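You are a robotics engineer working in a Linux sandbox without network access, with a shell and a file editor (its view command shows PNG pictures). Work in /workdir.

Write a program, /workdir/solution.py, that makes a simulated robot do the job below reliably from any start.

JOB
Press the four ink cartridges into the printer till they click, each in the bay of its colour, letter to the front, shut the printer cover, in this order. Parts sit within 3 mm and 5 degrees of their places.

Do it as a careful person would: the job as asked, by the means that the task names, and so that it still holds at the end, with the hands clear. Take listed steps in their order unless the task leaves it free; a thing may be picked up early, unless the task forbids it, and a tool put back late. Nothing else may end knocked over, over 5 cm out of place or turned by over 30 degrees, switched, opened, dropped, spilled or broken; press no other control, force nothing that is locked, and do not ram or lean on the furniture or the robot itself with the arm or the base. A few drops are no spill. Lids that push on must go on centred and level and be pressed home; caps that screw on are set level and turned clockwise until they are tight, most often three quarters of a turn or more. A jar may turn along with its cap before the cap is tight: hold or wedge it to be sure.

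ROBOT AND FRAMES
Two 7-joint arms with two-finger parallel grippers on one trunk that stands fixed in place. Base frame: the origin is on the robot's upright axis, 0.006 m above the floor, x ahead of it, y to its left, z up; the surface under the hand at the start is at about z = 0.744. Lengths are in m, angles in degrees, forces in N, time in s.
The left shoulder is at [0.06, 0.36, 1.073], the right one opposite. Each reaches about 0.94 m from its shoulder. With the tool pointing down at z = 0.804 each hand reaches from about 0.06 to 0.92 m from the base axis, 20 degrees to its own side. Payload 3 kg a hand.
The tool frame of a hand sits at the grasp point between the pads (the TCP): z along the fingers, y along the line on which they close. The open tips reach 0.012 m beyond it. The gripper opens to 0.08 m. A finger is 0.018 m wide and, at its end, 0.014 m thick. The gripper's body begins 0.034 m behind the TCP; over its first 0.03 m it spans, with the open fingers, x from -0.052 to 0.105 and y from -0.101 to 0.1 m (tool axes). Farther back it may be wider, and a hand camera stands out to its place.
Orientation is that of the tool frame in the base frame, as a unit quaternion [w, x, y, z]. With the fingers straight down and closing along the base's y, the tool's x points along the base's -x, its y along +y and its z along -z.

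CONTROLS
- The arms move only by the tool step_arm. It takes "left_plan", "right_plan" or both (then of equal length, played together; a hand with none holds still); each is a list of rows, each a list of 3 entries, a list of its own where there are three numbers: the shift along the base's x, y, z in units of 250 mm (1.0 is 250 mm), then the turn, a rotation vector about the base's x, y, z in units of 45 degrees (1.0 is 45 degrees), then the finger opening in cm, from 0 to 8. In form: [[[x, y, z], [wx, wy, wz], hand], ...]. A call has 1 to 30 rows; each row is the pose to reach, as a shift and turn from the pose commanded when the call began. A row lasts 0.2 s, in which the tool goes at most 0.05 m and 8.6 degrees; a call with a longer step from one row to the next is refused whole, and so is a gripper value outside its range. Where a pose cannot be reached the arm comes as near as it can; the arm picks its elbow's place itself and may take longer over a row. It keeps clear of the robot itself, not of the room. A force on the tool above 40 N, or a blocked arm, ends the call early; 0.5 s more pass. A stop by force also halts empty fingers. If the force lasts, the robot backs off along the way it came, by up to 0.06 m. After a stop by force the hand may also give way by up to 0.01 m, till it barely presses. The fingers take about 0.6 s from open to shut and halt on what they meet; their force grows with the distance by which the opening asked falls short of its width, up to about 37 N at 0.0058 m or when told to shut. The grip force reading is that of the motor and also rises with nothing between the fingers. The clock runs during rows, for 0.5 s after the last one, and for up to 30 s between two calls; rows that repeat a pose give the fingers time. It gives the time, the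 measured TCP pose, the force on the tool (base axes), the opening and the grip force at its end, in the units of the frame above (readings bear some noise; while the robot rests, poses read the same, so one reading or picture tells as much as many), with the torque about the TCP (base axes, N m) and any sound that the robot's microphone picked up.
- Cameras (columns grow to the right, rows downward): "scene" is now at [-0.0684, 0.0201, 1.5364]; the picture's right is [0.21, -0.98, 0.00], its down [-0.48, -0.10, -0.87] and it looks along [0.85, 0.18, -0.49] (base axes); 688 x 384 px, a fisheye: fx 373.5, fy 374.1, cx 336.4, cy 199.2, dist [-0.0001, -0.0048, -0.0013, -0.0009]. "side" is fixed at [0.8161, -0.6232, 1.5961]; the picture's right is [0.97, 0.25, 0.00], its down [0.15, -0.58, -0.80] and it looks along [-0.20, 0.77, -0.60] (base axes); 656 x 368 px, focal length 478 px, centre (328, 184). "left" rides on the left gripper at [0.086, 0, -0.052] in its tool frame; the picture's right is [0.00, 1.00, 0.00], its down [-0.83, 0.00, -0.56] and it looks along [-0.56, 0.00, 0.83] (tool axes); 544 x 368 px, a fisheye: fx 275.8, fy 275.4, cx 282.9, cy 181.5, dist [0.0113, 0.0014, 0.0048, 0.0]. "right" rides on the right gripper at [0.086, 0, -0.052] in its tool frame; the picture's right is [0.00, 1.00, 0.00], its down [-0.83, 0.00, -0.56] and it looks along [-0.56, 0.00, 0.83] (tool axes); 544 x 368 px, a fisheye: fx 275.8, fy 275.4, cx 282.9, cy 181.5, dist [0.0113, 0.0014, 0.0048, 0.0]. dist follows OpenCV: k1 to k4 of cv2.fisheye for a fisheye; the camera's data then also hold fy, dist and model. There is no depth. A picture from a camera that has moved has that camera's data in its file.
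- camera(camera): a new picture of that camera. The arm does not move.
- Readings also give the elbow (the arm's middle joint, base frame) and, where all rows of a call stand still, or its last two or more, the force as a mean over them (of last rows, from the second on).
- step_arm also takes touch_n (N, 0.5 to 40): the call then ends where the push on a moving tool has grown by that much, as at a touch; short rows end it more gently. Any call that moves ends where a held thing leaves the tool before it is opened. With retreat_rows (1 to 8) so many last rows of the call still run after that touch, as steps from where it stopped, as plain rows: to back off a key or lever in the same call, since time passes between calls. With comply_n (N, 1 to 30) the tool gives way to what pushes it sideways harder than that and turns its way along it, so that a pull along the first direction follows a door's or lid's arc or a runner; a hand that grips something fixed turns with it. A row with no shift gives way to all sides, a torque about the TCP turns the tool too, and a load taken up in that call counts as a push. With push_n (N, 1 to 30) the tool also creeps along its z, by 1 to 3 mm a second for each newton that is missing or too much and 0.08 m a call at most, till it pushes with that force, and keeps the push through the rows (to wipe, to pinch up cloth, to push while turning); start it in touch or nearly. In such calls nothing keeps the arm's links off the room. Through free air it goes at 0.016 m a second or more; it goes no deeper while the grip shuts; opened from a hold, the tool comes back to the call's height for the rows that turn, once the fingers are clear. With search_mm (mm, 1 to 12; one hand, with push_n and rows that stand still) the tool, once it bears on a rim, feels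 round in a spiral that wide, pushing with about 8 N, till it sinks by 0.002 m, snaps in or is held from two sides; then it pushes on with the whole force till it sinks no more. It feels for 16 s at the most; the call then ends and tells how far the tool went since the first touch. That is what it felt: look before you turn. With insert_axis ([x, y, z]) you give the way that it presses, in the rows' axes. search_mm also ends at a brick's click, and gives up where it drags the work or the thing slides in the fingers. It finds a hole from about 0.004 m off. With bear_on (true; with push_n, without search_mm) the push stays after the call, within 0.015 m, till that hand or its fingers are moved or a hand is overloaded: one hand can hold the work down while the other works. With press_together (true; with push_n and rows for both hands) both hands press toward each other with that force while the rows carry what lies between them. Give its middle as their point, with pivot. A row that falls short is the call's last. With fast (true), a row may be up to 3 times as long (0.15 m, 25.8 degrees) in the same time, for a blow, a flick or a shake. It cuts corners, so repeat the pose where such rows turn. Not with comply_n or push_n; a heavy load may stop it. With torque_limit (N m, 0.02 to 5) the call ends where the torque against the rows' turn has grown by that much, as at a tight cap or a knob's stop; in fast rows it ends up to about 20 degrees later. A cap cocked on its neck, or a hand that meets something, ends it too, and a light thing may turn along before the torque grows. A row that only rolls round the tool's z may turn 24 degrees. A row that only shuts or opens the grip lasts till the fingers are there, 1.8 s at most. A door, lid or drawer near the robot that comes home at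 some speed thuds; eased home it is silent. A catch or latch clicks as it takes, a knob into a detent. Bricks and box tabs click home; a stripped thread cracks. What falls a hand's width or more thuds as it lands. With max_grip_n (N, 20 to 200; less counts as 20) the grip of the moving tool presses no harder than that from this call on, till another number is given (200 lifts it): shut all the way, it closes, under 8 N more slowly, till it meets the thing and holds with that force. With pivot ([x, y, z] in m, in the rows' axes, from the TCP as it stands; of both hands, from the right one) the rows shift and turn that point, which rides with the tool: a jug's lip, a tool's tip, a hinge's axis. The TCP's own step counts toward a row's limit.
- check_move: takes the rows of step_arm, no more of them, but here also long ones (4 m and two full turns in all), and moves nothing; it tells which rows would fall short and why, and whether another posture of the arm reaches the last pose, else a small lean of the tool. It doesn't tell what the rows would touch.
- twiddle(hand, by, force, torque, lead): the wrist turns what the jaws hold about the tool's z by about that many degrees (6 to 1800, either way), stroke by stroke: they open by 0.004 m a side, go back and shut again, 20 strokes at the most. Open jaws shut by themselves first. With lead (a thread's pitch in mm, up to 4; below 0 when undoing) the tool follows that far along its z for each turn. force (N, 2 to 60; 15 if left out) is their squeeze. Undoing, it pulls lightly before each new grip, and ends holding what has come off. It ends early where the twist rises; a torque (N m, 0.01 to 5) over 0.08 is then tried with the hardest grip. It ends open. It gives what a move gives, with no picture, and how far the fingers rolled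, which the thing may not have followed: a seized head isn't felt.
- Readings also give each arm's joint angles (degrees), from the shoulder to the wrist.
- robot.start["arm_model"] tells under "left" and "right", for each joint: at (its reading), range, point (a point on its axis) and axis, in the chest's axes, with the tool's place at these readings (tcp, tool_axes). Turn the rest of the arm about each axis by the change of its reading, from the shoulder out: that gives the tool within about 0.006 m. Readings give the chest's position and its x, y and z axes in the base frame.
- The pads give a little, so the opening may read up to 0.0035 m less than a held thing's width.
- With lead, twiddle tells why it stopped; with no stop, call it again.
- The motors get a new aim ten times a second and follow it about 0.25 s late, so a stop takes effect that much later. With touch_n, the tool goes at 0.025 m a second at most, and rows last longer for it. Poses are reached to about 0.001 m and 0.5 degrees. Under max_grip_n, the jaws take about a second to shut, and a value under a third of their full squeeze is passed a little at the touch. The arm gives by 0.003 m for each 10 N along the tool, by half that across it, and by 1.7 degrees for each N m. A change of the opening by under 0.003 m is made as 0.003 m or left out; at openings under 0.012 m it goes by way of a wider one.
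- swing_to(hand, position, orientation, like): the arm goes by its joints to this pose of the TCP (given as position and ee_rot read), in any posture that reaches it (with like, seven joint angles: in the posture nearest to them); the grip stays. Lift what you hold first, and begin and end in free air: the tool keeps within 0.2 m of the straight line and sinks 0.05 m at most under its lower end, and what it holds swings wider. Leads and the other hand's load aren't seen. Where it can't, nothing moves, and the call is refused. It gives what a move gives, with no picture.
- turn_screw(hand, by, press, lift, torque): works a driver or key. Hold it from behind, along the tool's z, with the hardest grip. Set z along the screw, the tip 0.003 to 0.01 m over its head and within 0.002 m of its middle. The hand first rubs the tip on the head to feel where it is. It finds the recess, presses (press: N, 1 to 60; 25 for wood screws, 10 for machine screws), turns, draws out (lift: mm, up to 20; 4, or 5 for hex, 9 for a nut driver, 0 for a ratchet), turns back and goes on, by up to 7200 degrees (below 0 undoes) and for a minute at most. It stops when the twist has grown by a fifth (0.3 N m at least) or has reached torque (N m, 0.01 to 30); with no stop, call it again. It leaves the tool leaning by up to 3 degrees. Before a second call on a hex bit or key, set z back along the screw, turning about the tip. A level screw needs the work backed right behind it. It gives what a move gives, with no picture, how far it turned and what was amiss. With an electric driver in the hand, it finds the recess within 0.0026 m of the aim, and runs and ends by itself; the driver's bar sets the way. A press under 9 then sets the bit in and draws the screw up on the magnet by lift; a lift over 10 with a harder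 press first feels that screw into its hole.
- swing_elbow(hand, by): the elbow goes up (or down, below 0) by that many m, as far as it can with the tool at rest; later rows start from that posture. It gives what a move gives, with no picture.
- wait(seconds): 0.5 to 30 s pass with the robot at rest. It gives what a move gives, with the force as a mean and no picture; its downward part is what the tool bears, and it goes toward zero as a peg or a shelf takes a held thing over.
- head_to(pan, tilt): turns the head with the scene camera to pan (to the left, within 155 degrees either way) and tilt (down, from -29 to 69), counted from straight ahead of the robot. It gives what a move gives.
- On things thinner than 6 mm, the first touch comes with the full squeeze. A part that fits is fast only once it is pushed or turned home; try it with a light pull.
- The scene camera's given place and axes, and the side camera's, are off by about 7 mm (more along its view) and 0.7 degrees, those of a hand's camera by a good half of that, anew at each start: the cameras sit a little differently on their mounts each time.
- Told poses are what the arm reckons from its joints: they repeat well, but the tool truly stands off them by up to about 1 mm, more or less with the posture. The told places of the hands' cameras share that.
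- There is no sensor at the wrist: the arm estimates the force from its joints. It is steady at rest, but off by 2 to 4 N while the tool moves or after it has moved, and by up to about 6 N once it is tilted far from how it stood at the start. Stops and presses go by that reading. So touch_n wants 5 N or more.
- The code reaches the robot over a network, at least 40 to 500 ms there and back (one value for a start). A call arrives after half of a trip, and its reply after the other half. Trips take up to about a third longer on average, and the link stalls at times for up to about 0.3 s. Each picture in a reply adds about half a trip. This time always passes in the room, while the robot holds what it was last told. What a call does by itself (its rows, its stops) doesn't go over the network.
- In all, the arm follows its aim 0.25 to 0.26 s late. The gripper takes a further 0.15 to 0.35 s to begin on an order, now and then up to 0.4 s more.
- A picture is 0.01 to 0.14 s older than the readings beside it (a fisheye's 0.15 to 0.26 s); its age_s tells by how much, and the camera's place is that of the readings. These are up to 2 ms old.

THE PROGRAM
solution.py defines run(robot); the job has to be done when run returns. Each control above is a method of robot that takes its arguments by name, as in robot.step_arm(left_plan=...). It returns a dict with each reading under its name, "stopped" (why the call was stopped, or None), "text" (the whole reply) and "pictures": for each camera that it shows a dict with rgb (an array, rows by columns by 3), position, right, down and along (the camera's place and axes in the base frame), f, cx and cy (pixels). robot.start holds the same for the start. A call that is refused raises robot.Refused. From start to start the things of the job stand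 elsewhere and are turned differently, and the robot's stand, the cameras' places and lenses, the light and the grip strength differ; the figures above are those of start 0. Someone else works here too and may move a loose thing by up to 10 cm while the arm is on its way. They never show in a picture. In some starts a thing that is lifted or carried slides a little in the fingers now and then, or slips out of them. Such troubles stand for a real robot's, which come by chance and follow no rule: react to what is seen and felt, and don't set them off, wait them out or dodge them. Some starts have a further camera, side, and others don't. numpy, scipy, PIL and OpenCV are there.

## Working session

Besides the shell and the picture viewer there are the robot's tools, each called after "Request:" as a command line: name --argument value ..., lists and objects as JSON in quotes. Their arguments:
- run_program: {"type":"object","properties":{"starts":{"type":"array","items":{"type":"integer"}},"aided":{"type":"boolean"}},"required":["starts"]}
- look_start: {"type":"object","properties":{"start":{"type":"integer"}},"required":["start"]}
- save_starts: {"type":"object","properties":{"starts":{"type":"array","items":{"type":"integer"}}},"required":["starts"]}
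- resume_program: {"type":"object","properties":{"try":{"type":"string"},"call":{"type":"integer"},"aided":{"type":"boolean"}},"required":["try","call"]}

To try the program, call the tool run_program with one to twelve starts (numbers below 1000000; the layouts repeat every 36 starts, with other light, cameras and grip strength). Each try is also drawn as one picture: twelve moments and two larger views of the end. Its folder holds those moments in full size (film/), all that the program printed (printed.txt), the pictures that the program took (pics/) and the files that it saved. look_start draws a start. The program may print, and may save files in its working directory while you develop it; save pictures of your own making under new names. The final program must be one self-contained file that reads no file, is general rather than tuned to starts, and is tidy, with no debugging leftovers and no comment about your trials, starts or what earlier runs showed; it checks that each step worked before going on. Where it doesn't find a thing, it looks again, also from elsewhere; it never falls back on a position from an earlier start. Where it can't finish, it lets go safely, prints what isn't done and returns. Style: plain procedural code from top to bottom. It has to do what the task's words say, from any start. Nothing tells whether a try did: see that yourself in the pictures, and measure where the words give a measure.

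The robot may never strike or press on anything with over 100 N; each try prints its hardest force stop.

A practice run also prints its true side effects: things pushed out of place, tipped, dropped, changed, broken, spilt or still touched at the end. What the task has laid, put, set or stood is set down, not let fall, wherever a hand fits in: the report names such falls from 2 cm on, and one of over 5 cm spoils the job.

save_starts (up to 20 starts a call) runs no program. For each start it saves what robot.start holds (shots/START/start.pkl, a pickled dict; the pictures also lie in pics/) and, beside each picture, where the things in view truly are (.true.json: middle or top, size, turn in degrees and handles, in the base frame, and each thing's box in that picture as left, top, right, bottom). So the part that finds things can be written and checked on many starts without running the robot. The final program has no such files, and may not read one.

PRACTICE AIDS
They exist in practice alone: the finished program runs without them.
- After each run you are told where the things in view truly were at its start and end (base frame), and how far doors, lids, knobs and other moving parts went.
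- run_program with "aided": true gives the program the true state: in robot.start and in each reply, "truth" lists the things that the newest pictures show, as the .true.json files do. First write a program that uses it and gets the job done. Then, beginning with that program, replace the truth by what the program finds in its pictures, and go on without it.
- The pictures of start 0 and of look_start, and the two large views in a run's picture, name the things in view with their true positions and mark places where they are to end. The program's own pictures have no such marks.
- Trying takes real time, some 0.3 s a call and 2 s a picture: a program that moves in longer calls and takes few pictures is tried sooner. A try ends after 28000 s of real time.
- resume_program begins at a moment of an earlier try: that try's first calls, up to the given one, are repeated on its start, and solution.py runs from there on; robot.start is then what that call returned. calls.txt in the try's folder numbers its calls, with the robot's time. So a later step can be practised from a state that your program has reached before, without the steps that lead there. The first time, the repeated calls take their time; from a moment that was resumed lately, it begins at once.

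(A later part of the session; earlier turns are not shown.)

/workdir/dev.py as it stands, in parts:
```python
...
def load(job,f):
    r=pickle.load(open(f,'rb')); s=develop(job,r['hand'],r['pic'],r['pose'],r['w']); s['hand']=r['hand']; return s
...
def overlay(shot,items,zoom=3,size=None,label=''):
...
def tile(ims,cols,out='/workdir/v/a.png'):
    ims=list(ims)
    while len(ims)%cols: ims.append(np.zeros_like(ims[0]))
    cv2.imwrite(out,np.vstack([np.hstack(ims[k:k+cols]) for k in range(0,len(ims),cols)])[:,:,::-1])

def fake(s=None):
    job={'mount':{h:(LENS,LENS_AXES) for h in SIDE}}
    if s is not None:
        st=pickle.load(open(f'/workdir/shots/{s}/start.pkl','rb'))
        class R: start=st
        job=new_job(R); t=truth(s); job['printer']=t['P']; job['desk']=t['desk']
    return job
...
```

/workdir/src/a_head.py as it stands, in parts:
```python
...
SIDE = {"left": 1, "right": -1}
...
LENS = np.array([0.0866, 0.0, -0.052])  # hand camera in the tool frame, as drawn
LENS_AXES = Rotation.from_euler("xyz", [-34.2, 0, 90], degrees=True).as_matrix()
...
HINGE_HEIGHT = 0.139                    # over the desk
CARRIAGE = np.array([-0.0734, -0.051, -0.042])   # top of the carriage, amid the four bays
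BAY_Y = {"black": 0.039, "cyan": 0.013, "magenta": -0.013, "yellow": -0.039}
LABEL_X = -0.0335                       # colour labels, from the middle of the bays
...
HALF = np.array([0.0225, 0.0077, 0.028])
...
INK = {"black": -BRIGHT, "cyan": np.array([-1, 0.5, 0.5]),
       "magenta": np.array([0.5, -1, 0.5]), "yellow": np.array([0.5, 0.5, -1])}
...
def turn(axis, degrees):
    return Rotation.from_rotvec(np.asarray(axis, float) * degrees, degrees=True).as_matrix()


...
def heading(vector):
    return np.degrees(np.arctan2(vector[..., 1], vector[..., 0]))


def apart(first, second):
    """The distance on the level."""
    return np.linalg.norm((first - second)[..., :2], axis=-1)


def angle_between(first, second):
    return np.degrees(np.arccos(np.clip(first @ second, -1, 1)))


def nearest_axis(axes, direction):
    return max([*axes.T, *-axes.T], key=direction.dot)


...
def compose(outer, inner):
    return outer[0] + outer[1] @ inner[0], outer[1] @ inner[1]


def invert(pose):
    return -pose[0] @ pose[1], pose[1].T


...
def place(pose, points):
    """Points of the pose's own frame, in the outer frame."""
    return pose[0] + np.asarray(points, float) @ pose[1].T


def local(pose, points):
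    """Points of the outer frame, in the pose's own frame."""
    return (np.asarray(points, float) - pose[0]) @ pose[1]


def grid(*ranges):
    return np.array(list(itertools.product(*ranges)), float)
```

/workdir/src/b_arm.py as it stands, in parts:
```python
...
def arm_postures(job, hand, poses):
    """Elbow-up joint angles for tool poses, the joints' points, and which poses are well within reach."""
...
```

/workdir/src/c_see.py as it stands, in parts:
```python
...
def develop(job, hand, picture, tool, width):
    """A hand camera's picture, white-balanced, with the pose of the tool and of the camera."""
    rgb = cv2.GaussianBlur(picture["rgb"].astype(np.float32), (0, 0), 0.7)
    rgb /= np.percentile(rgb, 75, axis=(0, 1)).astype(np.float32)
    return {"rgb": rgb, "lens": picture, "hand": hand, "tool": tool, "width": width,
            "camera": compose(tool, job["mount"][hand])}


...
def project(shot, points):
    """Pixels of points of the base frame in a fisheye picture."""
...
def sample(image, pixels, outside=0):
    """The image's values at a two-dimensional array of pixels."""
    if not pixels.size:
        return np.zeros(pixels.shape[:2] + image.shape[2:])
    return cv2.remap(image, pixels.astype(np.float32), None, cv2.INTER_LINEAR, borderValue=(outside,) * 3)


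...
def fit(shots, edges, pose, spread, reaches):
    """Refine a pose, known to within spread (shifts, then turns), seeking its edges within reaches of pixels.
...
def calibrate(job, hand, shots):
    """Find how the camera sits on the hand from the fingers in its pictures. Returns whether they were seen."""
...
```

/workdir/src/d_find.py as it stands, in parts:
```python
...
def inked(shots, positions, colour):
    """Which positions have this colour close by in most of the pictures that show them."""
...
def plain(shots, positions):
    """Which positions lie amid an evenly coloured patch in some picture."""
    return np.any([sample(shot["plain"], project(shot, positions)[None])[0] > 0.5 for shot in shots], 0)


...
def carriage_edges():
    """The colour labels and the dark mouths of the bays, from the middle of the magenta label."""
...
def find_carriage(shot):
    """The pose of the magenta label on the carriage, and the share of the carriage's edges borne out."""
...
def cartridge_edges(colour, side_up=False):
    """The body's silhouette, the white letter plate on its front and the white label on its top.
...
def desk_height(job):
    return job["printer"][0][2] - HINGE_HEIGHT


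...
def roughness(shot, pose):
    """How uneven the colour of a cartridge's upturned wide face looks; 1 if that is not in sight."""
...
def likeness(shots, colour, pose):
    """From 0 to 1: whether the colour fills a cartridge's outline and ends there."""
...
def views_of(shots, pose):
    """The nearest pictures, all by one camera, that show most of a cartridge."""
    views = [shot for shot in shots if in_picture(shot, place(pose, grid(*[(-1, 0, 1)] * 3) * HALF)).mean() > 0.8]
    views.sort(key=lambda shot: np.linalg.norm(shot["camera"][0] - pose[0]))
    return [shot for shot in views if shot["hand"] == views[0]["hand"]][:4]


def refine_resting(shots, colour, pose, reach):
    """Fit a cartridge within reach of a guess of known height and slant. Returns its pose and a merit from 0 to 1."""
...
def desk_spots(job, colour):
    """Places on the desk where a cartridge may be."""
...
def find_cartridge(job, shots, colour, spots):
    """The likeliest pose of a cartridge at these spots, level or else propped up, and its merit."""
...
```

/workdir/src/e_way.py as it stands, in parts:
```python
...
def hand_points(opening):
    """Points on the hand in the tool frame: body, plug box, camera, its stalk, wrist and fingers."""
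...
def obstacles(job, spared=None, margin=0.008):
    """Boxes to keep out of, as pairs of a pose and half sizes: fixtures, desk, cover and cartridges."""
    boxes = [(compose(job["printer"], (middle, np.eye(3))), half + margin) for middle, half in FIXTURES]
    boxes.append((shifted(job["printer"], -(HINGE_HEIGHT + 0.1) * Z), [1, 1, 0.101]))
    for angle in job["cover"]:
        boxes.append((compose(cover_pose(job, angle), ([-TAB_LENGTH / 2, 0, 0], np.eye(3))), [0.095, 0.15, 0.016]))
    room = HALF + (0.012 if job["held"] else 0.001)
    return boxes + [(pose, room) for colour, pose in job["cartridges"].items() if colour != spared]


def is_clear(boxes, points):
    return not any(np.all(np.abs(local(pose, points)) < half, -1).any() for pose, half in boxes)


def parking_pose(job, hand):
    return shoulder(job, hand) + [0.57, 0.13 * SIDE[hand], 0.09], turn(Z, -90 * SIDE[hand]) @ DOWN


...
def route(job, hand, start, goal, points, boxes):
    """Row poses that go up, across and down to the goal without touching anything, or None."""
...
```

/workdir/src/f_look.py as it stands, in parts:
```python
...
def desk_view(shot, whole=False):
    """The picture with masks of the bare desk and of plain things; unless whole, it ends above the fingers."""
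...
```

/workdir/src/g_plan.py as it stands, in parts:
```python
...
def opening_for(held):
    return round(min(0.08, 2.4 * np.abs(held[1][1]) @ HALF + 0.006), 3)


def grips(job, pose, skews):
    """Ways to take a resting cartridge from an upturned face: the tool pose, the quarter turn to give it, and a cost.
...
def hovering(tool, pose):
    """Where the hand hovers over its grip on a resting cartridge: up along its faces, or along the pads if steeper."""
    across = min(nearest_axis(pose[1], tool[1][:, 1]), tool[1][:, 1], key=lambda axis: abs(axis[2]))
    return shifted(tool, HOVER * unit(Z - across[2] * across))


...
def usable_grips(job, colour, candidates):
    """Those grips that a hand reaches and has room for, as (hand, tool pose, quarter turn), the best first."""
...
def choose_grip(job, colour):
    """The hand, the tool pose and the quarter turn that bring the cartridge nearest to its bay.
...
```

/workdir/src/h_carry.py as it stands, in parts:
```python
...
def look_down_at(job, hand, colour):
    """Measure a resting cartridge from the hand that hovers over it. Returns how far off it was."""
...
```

View /workdir/v/a.png

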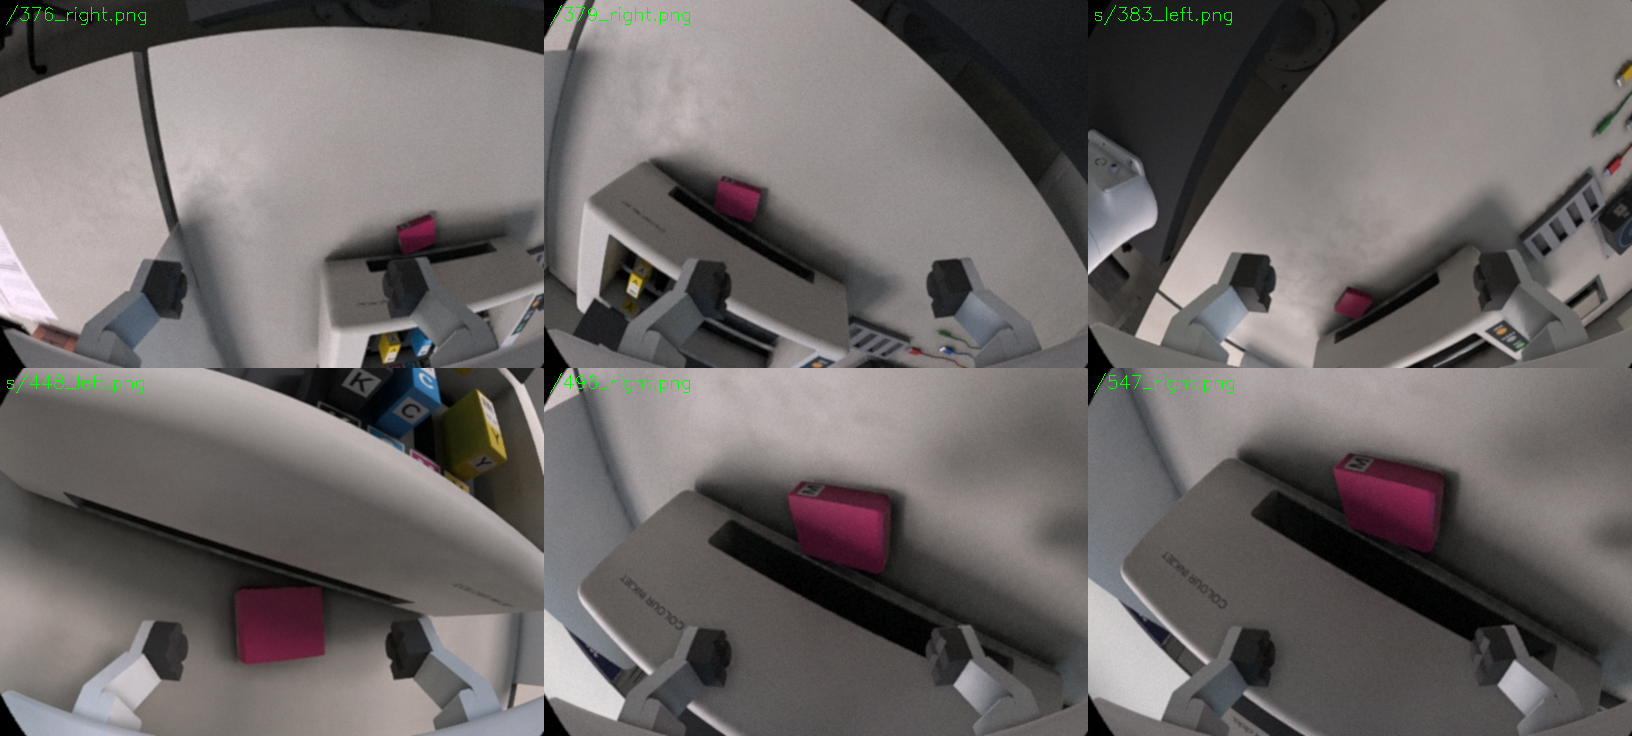

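```bash
cd /workdir && cat > fin.py <<'E'
# shots from the pics/ folder of a run of a final build
from dev import *
def pic(job,d,n,w=0.0799):
    f=glob.glob(f'{d}/pics/{n:03d}_*.png')[0]; p=json.load(open(f[:-4]+'.json')); p['rgb']=cv2.imread(f)[:,:,::-1].copy()
    cam=(np.array(p['position']),Rotation.from_matrix(np.stack([p['right'],p['down'],p['along']],1)).as_matrix())
    return develop(job,f.split('_')[-1][:-4],p,compose(cam,invert((LENS,LENS_AXES))),w)
def numbers(d): return sorted({int(os.path.basename(f)[:3]) for f in glob.glob(d+'/pics/*.png')}-{0})
def rejob(d):
    job=fake(int(d.split('start')[1])%36); N=numbers(d)
    shots=[pic(job,d,n) for n in N[:3]]; calibrate(job,'right',shots[:1]); label,_=find_carriage(shots[0]); calibrate(job,'right',shots)
    label,s=fit(shots[1:], carriage_edges(), label, [0.01] * 3 + [0.05, 0.05, 5], (8, 5, 3, 2, 2))
    job['printer']=place(label,-(CARRIAGE+[LABEL_X,BAY_Y['magenta'],0])),turn(Z,heading(label[1][:,0]))
    calibrate(job,'left',[pic(job,d,n) for n in N[3:7]])
    for h in SIDE: job['aim'][h]=parking_pose(job,h)
    return job
E
cat > t55.py <<'E'
from fin import *
d='runs/029_start621472'; job=rejob(d); N=numbers(d); print(job['printer'][0],heading(job['printer'][1][:,0]))
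tr=np.array([0.501,-0.241,0.765]); print(local(job['printer'],tr))
ims=[]
for first in (359,403,452,501,552):
    k=N.index(first); shots=[desk_view(pic(job,d,n)) for n in N[k:k+13]]
    for sh in (shots[:4],shots):
        pose,m=find_cartridge(job,sh,'magenta',desk_spots(job,'magenta'))
        print(first,len(sh),round(m,2),None if pose is None else ((pose[0]-tr)*1000,pose[1][2]),'inked',inked(sh,tr[None],'magenta'),'plain',plain(sh,tr[None]))
    print('  ink',[round(float(sample(cv2.dilate(s['rgb']@INK['magenta'].astype(np.float32),np.ones((7,7))),project(s,tr[None])[None],np.nan)[0,0]),2) for s in shots])
    g=(np.r_[tr[:2],desk_height(job)+HALF[1]],turn(Z,-14)@turn(X,90))
    p,m=refine_resting(shots,'magenta',g,0.005); v=views_of(shots,p)
    print('  from truth',round(m,2),(p[0]-tr)*1000,[s['hand'] for s in v],likeness(v,'magenta',p),[round(roughness(s,p),2) for s in v])
    if first==359: ims+=[overlay(s,[(p,cartridge_edges('magenta',True))],4,(400,400)) for s in v]; P=p
for n in (448,496,547):
    s=pic(job,d,n); p,m=refine_resting([s],'magenta',P,0.016); print(n,round(m,2),(p[0]-tr)*1000,likeness([s],'magenta',p),roughness(s,p))
    ims.append(overlay(s,[(p,cartridge_edges('magenta',True))],3,(400,400)))
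tile(ims,3)
E
python t55.py
```

```text
[ 0.69 -0.23  0.9 ] -7.137265327494212
[-0.19 -0.03 -0.13]
359 4 0.25 (array([ 3.25,  7.15, 21.64]), array([-0.31,  0.44,  0.84])) inked [ True] plain [False]
359 13 0.32 (array([-13.28,   2.89,  20.44]), array([-0.,  0., -1.])) inked [ True] plain [False]
  ink [nan, 0.29, nan, nan, nan, 0.37, 0.36, nan, nan, nan, nan, 0.25, 0.02]
  from truth 0.78 [-0.64 -0.41  0.2 ] ['right', 'right'] 1.0 [np.float64(0.07), np.float64(0.1)]
403 4 0.22 (array([-0.73, 16.64, 23.95]), array([-0., -0.,  1.])) inked [ True] plain [False]
403 13 0.35 (array([-10.71,   0.13,  17.87]), array([ 0.13,  0.94, -0.31])) inked [ True] plain [False]
  ink [0.25, 0.28, nan, nan, 0.19, 0.37, 0.37, nan, nan, nan, nan, 0.25, 0.02]
  from truth 0.78 [-0.68 -0.21  0.22] ['right', 'right'] 1.0 [np.float64(0.07), np.float64(0.1)]
452 4 0.21 (array([-1.06, 16.32, 23.91]), array([-0., -0.,  1.])) inked [ True] plain [False]
452 13 0.35 (array([-13.33,   2.92,  20.44]), array([-0.,  0., -1.])) inked [ True] plain [False]
  ink [nan, 0.28, nan, nan, 0.21, 0.36, 0.36, nan, nan, nan, nan, 0.24, 0.02]
  from truth 0.78 [-0.78 -0.47  0.19] ['right', 'right'] 1.0 [np.float64(0.07), np.float64(0.09)]
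501 4 0.18 (array([-0.14, 16.38, 23.92]), array([-0., -0.,  1.])) inked [ True] plain [False]
501 13 0.33 (array([-11.78,  -1.21,  20.67]), array([0.14, 0.87, 0.48])) inked [ True] plain [False]
  ink [nan, 0.28, nan, nan, 0.2, 0.37, 0.36, nan, nan, nan, nan, 0.24, 0.02]
  from truth 0.77 [-1.05 -0.54  0.21] ['right', 'right'] 1.0 [np.float64(0.09), np.float64(0.08)]
552 4 0.26 (array([ 4.1 , 20.16, 28.72]), array([-0.23, -0.11,  0.97])) inked [ True] plain [False]
552 13 0.35 (array([-8.28, -1.46, 14.76]), array([0.15, 0.88, 0.46])) inked [ True] plain [False]
  ink [nan, 0.28, nan, nan, 0.18, 0.37, 0.37, nan, nan, nan, nan, 0.24, 0.02]
  from truth 0.79 [-0.65 -0.51  0.19] ['right', 'right'] 1.0 [np.float64(0.08), np.float64(0.08)]
448 0.79 [ 0.21 -1.07  0.24] 1.0 0.0371484988313506
496 0.59 [-1.19  0.3   0.29] 1.0 0.09751655368767358
547 0.65 [-1.64  0.14  0.3 ] 1.0 0.09254054846381018
```

View /workdir/v/a.png

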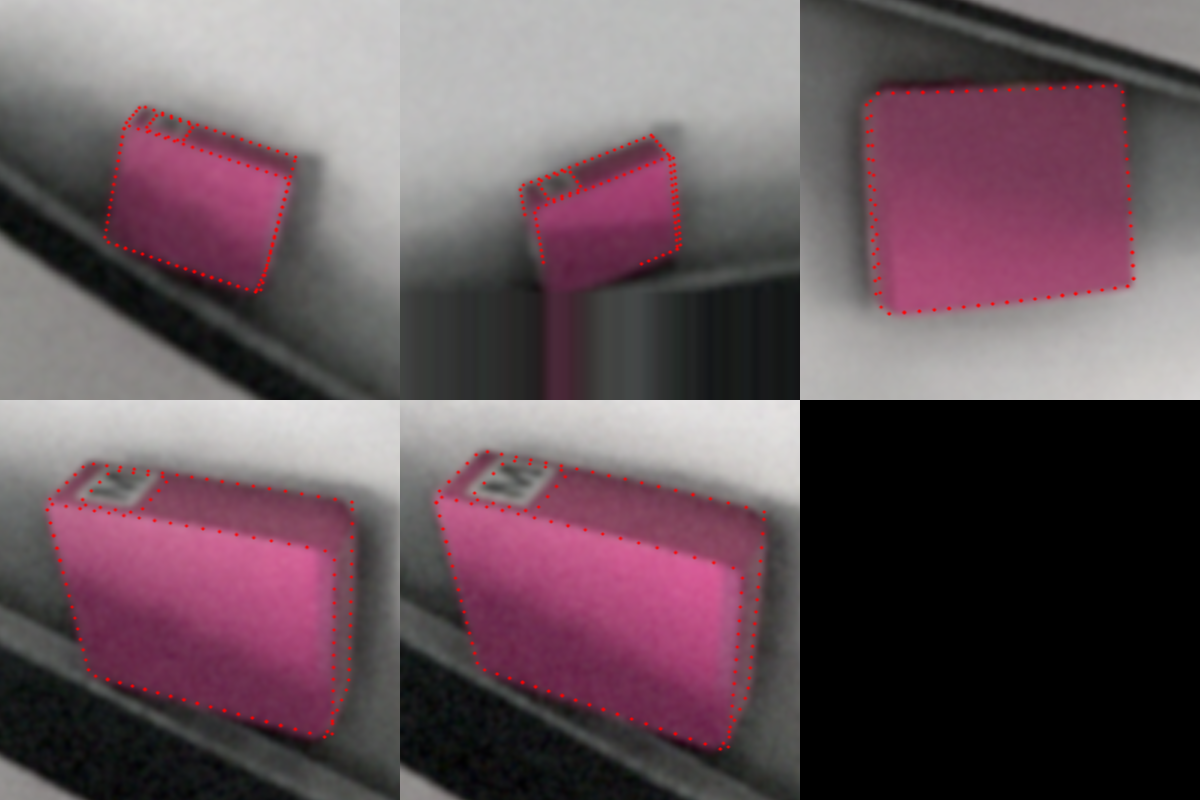

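```bash
cd /workdir && cat > t56.py <<'E'
from fin import *
d='runs/029_start621472'; job=rejob(d); N=numbers(d)
tr=np.array([0.501,-0.241,0.765]); k=N.index(403); job['shots']=shots=[desk_view(pic(job,d,n)) for n in N[k:k+13]]
p,m=refine_resting(shots,'magenta',(np.r_[tr[:2],desk_height(job)+HALF[1]],turn(Z,-14)@turn(X,90)),0.005)
job['cartridges']={'magenta':p}; print(1000*local(job['printer'],p[0]),job['printer'][1].T@p[1])
t=time.time()
U=usable_grips(job,'magenta',grips(job,p,[(0,0)])); print(len(U))
for h,T,r in U[:8]: print(h,(job['printer'][1].T@T[1]).T.ravel(),r)
try:
    h,T,r=choose_grip(job,'magenta'); print('chosen',h,(job['printer'][1].T@T[1]).T,r,time.time()-t)
except Trouble as e: print(e)
# the hover picture 448 with the wrong survey pose
before,m=find_cartridge(job,shots,'magenta',desk_spots(job,'magenta'))
for n in (448,496,547):
    s=pic(job,d,n); spots=desk_spots(job,'magenta'); spots=spots[apart(spots,before[0])<0.06]
    o,m=find_cartridge(job,[desk_view(s,True)],'magenta',spots); print(n,m,(o[0]-tr)*1000,o[1][2],inked([s],tr[None],'magenta'),plain([desk_view(s,True)],tr[None]))
s=pic(job,d,448); job['aim']['left']=s['tool']
try:
    h,T,r=choose_grip(job,'magenta'); print('chosen from 448',h,(job['printer'][1].T@T[1]).T,r)
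except Trouble as e: print(e)
E
python t56.py; sed -n '396,404p;441,451p' runs/029_start621472/calls.txt
```

```text
[-190.84  -33.88 -131.29] [[ 0.95 -0.    0.3 ]
 [ 0.3  -0.   -0.95]
 [ 0.    1.   -0.  ]]
0
chosen left [[-0.86 -0.1  -0.5 ]
 [-0.04  0.99 -0.12]
 [ 0.5  -0.08 -0.86]] 0 2.756056785583496
448 0.8022558500156414 [ 0.23 -1.07  0.26] [-0.  1.  0.] [ True] [ True]
496 0.3835853065347048 [-10.78   3.68  11.3 ] [ 0.14 -0.95 -0.27] [ True] [False]
547 0.552930457423541 [-1.74 -0.66  0.87] [ 0.03  1.   -0.07] [ True] [False]
chosen from 448 left [[-0.86 -0.1  -0.5 ]
 [-0.04  0.99 -0.12]
 [ 0.5  -0.08 -0.86]] 0
396 959.0 s camera
397 970.2 s step_arm
398 971.8 s wait
399 972.4 s camera
400 977.5 s step_arm
401 984.0 s step_arm
402 985.6 s wait
403 986.1 s camera
404 988.8 s step_arm
441 1065.7 s camera
442 1074.5 s step_arm
443 1079.2 s step_arm
444 1080.8 s wait
445 1081.4 s camera
446 1086.3 s step_arm
447 1090.5 s step_arm
448 1094.4 s step_arm
449 1096.0 s wait
450 1096.6 s camera
451 1099.5 s step_arm
```

```bash
cd /workdir && cat > t56.py <<'E'
from fin import *
d='runs/029_start621472'; job=rejob(d); N=numbers(d)
tr=np.array([0.501,-0.241,0.765]); k=N.index(403); job['shots']=shots=[desk_view(pic(job,d,n)) for n in N[k:k+13]]
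before,m=find_cartridge(job,shots,'magenta',desk_spots(job,'magenta'))
job['cartridges']={'magenta':before}
import dev
s=pic(job,d,448); job['aim']['left']=s['tool']; dev.photograph=lambda j,h:s
print('off',look_down_at(job,'left','magenta')); p=job['cartridges']['magenta']
print(1000*local(job['printer'],p[0]),job['printer'][1].T@p[1])
askew = grid((-30, -15, -7, 0, 7, 15, 30, 45), range(-42, 43, 7)); askew = askew[np.abs(askew).sum(1) <= 45]
G=grips(job,p,askew); U=usable_grips(job,'magenta',G); print(len(G),len(U))
for h,T,r in U[:32]:
    over=hovering(T,p); R=route(job,h,job['aim'][h],over,hand_points(0.08),obstacles(job))
    print(h,(job['printer'][1].T@T[1]).T.ravel(),r,R is not None, arm_postures(job,h,[T])[0][0].round())
E
python t56.py
```

```text
off 0.059170397548246746
[-189.83  -34.63 -131.25] [[ 0.95  0.    0.3 ]
 [ 0.3   0.   -0.95]
 [-0.    1.    0.  ]]
1708 3
left [-0.86 -0.1  -0.5  -0.04  0.99 -0.12  0.5  -0.08 -0.86] 0 True [ 70.  54. -19.  93. -25.  14.  82.]
left [ 0.59 -0.07  0.8   0.04 -0.99 -0.12  0.81  0.11 -0.58] 0 False [ 79.  58. -25.  87. -64.  32. -65.]
left [ 0.58  0.12  0.8   0.04 -0.99  0.12  0.81 -0.04 -0.58] 0 False [ 95.  67. -48.  93. -47.   9. -56.]
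```

```bash
cd /workdir && cat >> t56.py <<'E'
roomy, tight = obstacles(job, 'magenta'), obstacles(job, 'magenta', 0)
def hits(boxes,pts): return [k for k,b in enumerate(boxes) if not is_clear([b],pts)]
for tw in (15,-15):
  for T,r,c in grips(job,p,[(tw,0)]):
    A=job['printer'][1].T@T[1]
    if abs(A[0,1])>0.2: continue
    held=compose(invert(T),p)
    out=[]
    for h in SIDE:
        a,_,g=arm_postures(job,h,[T,hovering(T,p)]); out.append(f"{h[0]}{g.astype(int)}{a[0,2:6].round()}")
    print(tw,A[:,0].round(1),round(1000*(T[0][2]-desk_height(job))),*out,hits(tight,place(T,hand_points(opening_for(held)))),hits(roomy,place(hovering(T,p),hand_points(0.08))))
E
python t56.py | tail -n +8
```

```text
left [ 0.58  0.12  0.8   0.04 -0.99  0.12  0.81 -0.04 -0.58] 0 False [ 95.  67. -48.  93. -47.   9. -56.]
-15 [ 0.6  0.  -0.8] 16 l[0 0][ 20.  15.  13. 110.] r[1 1][  2. 101.  10.  87.] [0, 3, 4, 5, 6, 7] [0, 4, 5, 6, 7]
-15 [ 0.7  0.  -0.7] 17 l[0 0][ 18.  16.  12. 106.] r[1 1][  2. 107.  10.  79.] [0, 3, 4, 5, 6, 7] [0, 4, 5, 6, 7]
-15 [ 0.7  0.  -0.7] 17 l[0 0][ 15.  17.  11. 103.] r[1 1][  2. 112.  10.  72.] [0, 3, 4, 5, 6, 7] [0, 4, 5]
-15 [ 0.8  0.  -0.6] 17 l[0 0][13. 18. 10. 99.] r[1 1][  2. 117.   9.  64.] [0, 3, 4, 5, 6] [0, 4]
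-15 [ 0.9  0.  -0.5] 17 l[0 0][11. 20.  9. 95.] r[1 1][  2. 122.   9.  56.] [0] [0]
-15 [ 0.9  0.  -0.4] 17 l[0 0][ 7. 27. 10. 88.] r[1 1][  2. 127.   8.  48.] [0] [0]
-15 [ 1.   0.  -0.3] 16 l[1 1][ 3. 46. 10. 75.] r[1 1][  2. 132.   7.  40.] [0] [0]
-15 [ 1.   0.  -0.2] 16 l[1 1][ 2. 58.  7. 65.] r[1 1][  2. 136.   6.  31.] [0] [0]
-15 [ 1.   0.  -0.1] 15 l[1 1][ 1. 65.  4. 57.] r[1 1][  1. 140.   4.  22.] [0] [0]
-15 [ 1.  0. -0.] 14 l[1 1][ 0. 72.  0. 49.] r[1 1][ -0. 144.  -0.  14.] [0] [0]
-15 [1.  0.  0.1] 15 l[1 1][-2. 77. -4. 43.] r[1 1][ -4. 147.  -4.   5.] [0] [0]
-15 [1.  0.  0.2] 16 l[1 1][ -4.  81. -10.  37.] r[1 1][-12. 149.  -2.  -4.] [0] [0]
-15 [1.  0.  0.3] 16 l[1 1][ -8.  84. -16.  32.] r[1 1][-15. 152.   6. -13.] [0] []
-15 [0.9 0.  0.4] 17 l[1 1][-12.  86. -22.  27.] r[1 1][-14. 153.  13. -22.] [0] []
-15 [0.9 0.  0.5] 17 l[1 1][-16.  88. -29.  24.] r[0 1][-13. 154.  16. -32.] [0] []
-15 [0.8 0.  0.6] 17 l[1 1][-21.  89. -37.  22.] r[0 0][-13. 154.  19. -41.] [0] []
-15 [0.7 0.  0.7] 17 l[1 1][-26.  89. -45.  21.] r[0 0][-14. 153.  21. -49.] [0] []
-15 [0.7 0.  0.7] 17 l[1 1][-30.  89. -54.  21.] r[0 0][-15. 152.  23. -57.] [0] []
-15 [0.6 0.  0.8] 16 l[1 1][-32.  88. -63.  24.] r[0 0][-16. 150.  26. -64.] [3] []
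-15 [-0.6 -0.  -0.8] 16 l[0 0][-32.  88. -63.  24.] r[0 0][-16. 150.  26. -64.] [3] []
-15 [-0.7 -0.  -0.7] 17 l[1 1][-30.  89. -54.  21.] r[0 0][-15. 152.  23. -57.] [3] []
-15 [-0.7 -0.  -0.7] 17 l[1 1][-26.  89. -45.  21.] r[0 0][-14. 153.  21. -49.] [3] []
-15 [-0.8 -0.  -0.6] 17 l[1 1][-21.  89. -37.  22.] r[0 0][-13. 154.  19. -41.] [3] []
-15 [-0.9 -0.  -0.5] 17 l[1 1][-16.  88. -29.  24.] r[0 1][-13. 154.  16. -32.] [] [0]
-15 [-0.9 -0.  -0.4] 17 l[1 1][-12.  86. -22.  27.] r[1 1][-14. 153.  13. -22.] [0] [0]
-15 [-1.  -0.  -0.3] 16 l[1 1][ -8.  84. -16.  32.] r[1 1][-15. 152.   6. -13.] [0] [0]
-15 [-1.  -0.  -0.2] 16 l[1 1][ -4.  81. -10.  37.] r[1 1][-12. 149.  -2.  -4.] [0] [0]
-15 [-1.  -0.  -0.1] 15 l[1 1][-2. 77. -4. 43.] r[1 1][ -4. 147.  -4.   5.] [0] [0]
-15 [-1. -0.  0.] 14 l[1 1][ 0. 72.  0. 49.] r[1 1][ -0. 144.  -0.  14.] [0] [0]
-15 [-1.  -0.   0.1] 15 l[1 1][ 1. 65.  4. 57.] r[1 1][  1. 140.   4.  22.] [0] [0]
-15 [-1.  -0.   0.2] 16 l[1 1][ 2. 58.  7. 65.] r[1 1][  2. 136.   6.  31.] [0] [0]
-15 [-1.  -0.   0.3] 16 l[1 1][ 3. 46. 10. 75.] r[1 1][  2. 132.   7.  40.] [0] [0]
-15 [-0.9 -0.   0.4] 17 l[0 0][ 7. 27. 10. 88.] r[1 1][  2. 127.   8.  48.] [0] [0]
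-15 [-0.9 -0.   0.5] 17 l[0 0][11. 20.  9. 95.] r[1 1][  2. 122.   9.  56.] [0] [0]
-15 [-0.8 -0.   0.6] 17 l[0 0][13. 18. 10. 99.] r[1 1][  2. 117.   9.  64.] [0, 4, 5, 6] [0, 4]
-15 [-0.7 -0.   0.7] 17 l[0 0][ 15.  17.  11. 103.] r[1 1][  2. 112.  10.  72.] [0, 4, 5, 6, 7] [0, 4, 5]
-15 [-0.7 -0.   0.7] 17 l[0 0][ 18.  16.  12. 106.] r[1 1][  2. 107.  10.  79.] [0, 4, 5, 6, 7] [0, 4, 5, 6, 7]
-15 [-0.6 -0.   0.8] 16 l[0 0][ 20.  15.  13. 110.] r[1 1][  2. 101.  10.  87.] [0, 3, 4, 5, 6, 7] [0, 4, 5, 6, 7]
```

```bash
cd /workdir; cat sub.py; cat > t57.py <<'E'
# lying cartridges close to the printer's walls: does the planner have a grip?
from dev import *
import dev
dev.cluttered=lambda shots,points: np.zeros(len(points),bool)
rng=np.random.default_rng(int(sys.argv[1])); res={}
for k in range(int(sys.argv[2])):
    s=int(rng.integers(36)); job=fake(s); job['cover']=[100,110,120,130]
    for h in SIDE: job['aim'][h]=parking_pose(job,h)
    yaw=rng.uniform(0,360); A=turn(Z,yaw)@turn(X,90); ext=np.abs(A)@HALF; gap=rng.choice([0.001,0.008,0.02]); wall=rng.choice(['front','front','left'])
    u=rng.uniform(0,1)
    p=[-0.16-gap-ext[0],-0.15+0.3*u] if wall=='front' else [-0.16+0.12*u,0.178+gap+ext[1]]
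    pose=compose(job['printer'],(np.r_[p,-HINGE_HEIGHT+HALF[1]],A)); job['cartridges']={'cyan':pose}; t=time.time()
    try:
        h,T,r=choose_grip(job,'cyan'); held=compose(invert(T),pose); ok=1
        txt=f"{h} off {1000*np.linalg.norm((T[0]-pose[0])[:2]):.0f} lean {angle_between(T[1][:,2],-Z):.0f} skew {angle_between(nearest_axis(held[1],Y),Y):.0f} tilt {np.degrees(np.arcsin(abs(T[1][2,1]))):.0f} roll {r}"
    except Trouble as e: txt='NONE'; ok=0
    res.setdefault((str(wall),float(gap)),[]).append(ok)
    if len(sys.argv)>3 or not ok: print(s,wall,gap,round(yaw%180),np.round(pose[0][:2],2),txt,round(time.time()-t,1),flush=True)
print({k:f'{sum(v)}/{len(v)}' for k,v in sorted(res.items())})
E
export OMP_NUM_THREADS=1 OPENBLAS_NUM_THREADS=1; (python t57.py 1 50 > v/o1.txt &  python t57.py 2 50 > v/o2.txt; wait); cat v/o1.txt v/o2.txt
```

```text
def sub(f,a,b):
    f='/workdir/src/'+f+'.py'; s=open(f).read(); assert s.count(a)==1,(f,a,s.count(a)); open(f,'w').write(s.replace(a,b))
def cut(f,a,b,new):
    f='/workdir/src/'+f+'.py'; s=open(f).read(); i=s.index(a); j=s.index(b,i) if b else len(s); open(f,'w').write(s[:i]+new+s[j:])
26 front 0.001 169 [ 0.55 -0.33] NONE 3.2
20 front 0.001 176 [ 0.52 -0.29] NONE 1.6
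{('front', 0.001): '11/13', ('front', 0.008): '10/10', ('front', 0.02): '8/8', ('left', 0.001): '5/5', ('left', 0.008): '2/2', ('left', 0.02): '12/12'}
18 front 0.001 1 [ 0.63 -0.13] NONE 1.7
{('front', 0.001): '11/12', ('front', 0.008): '10/10', ('front', 0.02): '9/9', ('left', 0.001): '5/5', ('left', 0.008): '10/10', ('left', 0.02): '4/4'}
```

```bash
cd /workdir && export OMP_NUM_THREADS=1 OPENBLAS_NUM_THREADS=1; python t57.py 1 36 v
```

```text
17 front 0.008 162 [ 0.59 -0.02] left off 0 lean 30 skew 30 tilt 0 roll 0 1.9
5 front 0.02 112 [ 0.53 -0.27] left off 0 lean 24 skew 0 tilt 0 roll 0 0.2
9 front 0.008 18 [ 0.58 -0.18] left off 0 lean 30 skew 7 tilt 0 roll 0 1.8
0 front 0.02 14 [ 0.61 -0.04] left off 0 lean 24 skew 0 tilt 0 roll 0 0.2
4 left 0.001 163 [ 0.61 -0.01] left off 15 lean 24 skew 0 tilt 0 roll 90 0.2
4 front 0.008 73 [ 0.5  -0.13] left off 0 lean 30 skew 0 tilt 0 roll 0 0.2
2 front 0.001 175 [ 0.6  -0.13] left off 0 lean 54 skew 10 tilt 7 roll 0 1.8
35 front 0.001 81 [ 0.63 -0.3 ] left off 15 lean 48 skew 0 tilt 0 roll -90 0.2
26 front 0.001 169 [ 0.55 -0.33] NONE 3.3
18 left 0.008 44 [0.7  0.05] left off 0 lean 30 skew 30 tilt 0 roll 0 1.9
27 left 0.02 14 [ 0.71 -0.02] left off 0 lean 18 skew 0 tilt 0 roll 0 0.2
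19 front 0.008 22 [ 0.51 -0.02] left off 0 lean 31 skew 17 tilt 7 roll 0 1.8
7 front 0.008 94 [ 0.59 -0.22] left off 0 lean 30 skew 0 tilt 0 roll 0 0.2
30 left 0.02 4 [0.68 0.13] left off 15 lean 24 skew 0 tilt 0 roll 90 0.2
19 left 0.02 66 [0.58 0.1 ] left off 0 lean 30 skew 0 tilt 0 roll 0 0.2
28 front 0.008 109 [ 0.54 -0.38] right off 15 lean 24 skew 0 tilt 0 roll 90 0.2
7 left 0.02 130 [ 0.72 -0.01] right off 0 lean 48 skew 0 tilt 0 roll 0 0.2
31 front 0.02 99 [ 0.56 -0.23] left off 0 lean 18 skew 0 tilt 0 roll 0 0.2
9 left 0.02 121 [ 0.62 -0.02] right off 0 lean 24 skew 0 tilt 0 roll 0 0.2
10 left 0.02 50 [0.79 0.07] left off 0 lean 18 skew 30 tilt 0 roll 0 1.6
32 front 0.001 174 [ 0.67 -0.24] left off 0 lean 54 skew 10 tilt 7 roll 0 1.6
32 front 0.02 32 [ 0.64 -0.16] left off 0 lean 30 skew 7 tilt 0 roll 0 1.7
16 front 0.02 118 [ 0.56 -0.21] left off 15 lean 24 skew 0 tilt 0 roll 90 0.2
31 left 0.02 88 [ 0.67 -0.08] left off 0 lean 24 skew 0 tilt 0 roll 0 0.2
31 left 0.02 23 [ 0.67 -0.06] left off 0 lean 24 skew 0 tilt 0 roll 0 0.2
29 front 0.02 135 [ 0.48 -0.07] left off 0 lean 18 skew 30 tilt 0 roll 0 1.8
26 front 0.001 143 [ 0.55 -0.29] left off 0 lean 30 skew 30 tilt 0 roll 0 1.8
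0 front 0.008 152 [ 0.62 -0.09] left off 0 lean 24 skew 30 tilt 0 roll 0 1.8
27 front 0.008 81 [ 0.57 -0.24] left off 15 lean 24 skew 0 tilt 0 roll 90 0.2
23 front 0.001 132 [ 0.64 -0.15] left off 0 lean 30 skew 45 tilt 0 roll 0 1.8
9 left 0.008 16 [ 0.71 -0.02] left off 15 lean 24 skew 0 tilt 0 roll 90 0.2
7 front 0.001 88 [ 0.57 -0.35] right off 0 lean 31 skew 10 tilt 7 roll 0 1.7
32 front 0.001 95 [ 0.68 -0.32] right off 15 lean 24 skew 0 tilt 0 roll 90 0.2
25 front 0.001 135 [ 0.59 -0.12] left off 0 lean 30 skew 45 tilt 0 roll 0 1.8
20 front 0.008 31 [ 0.55 -0.11] left off 0 lean 30 skew 15 tilt 0 roll 0 1.8
30 front 0.001 131 [ 0.6  -0.12] left off 0 lean 30 skew 45 tilt 0 roll 0 1.8
{('front', 0.001): '9/10', ('front', 0.008): '9/9', ('front', 0.02): '6/6', ('left', 0.001): '1/1', ('left', 0.008): '2/2', ('left', 0.02): '8/8'}
```

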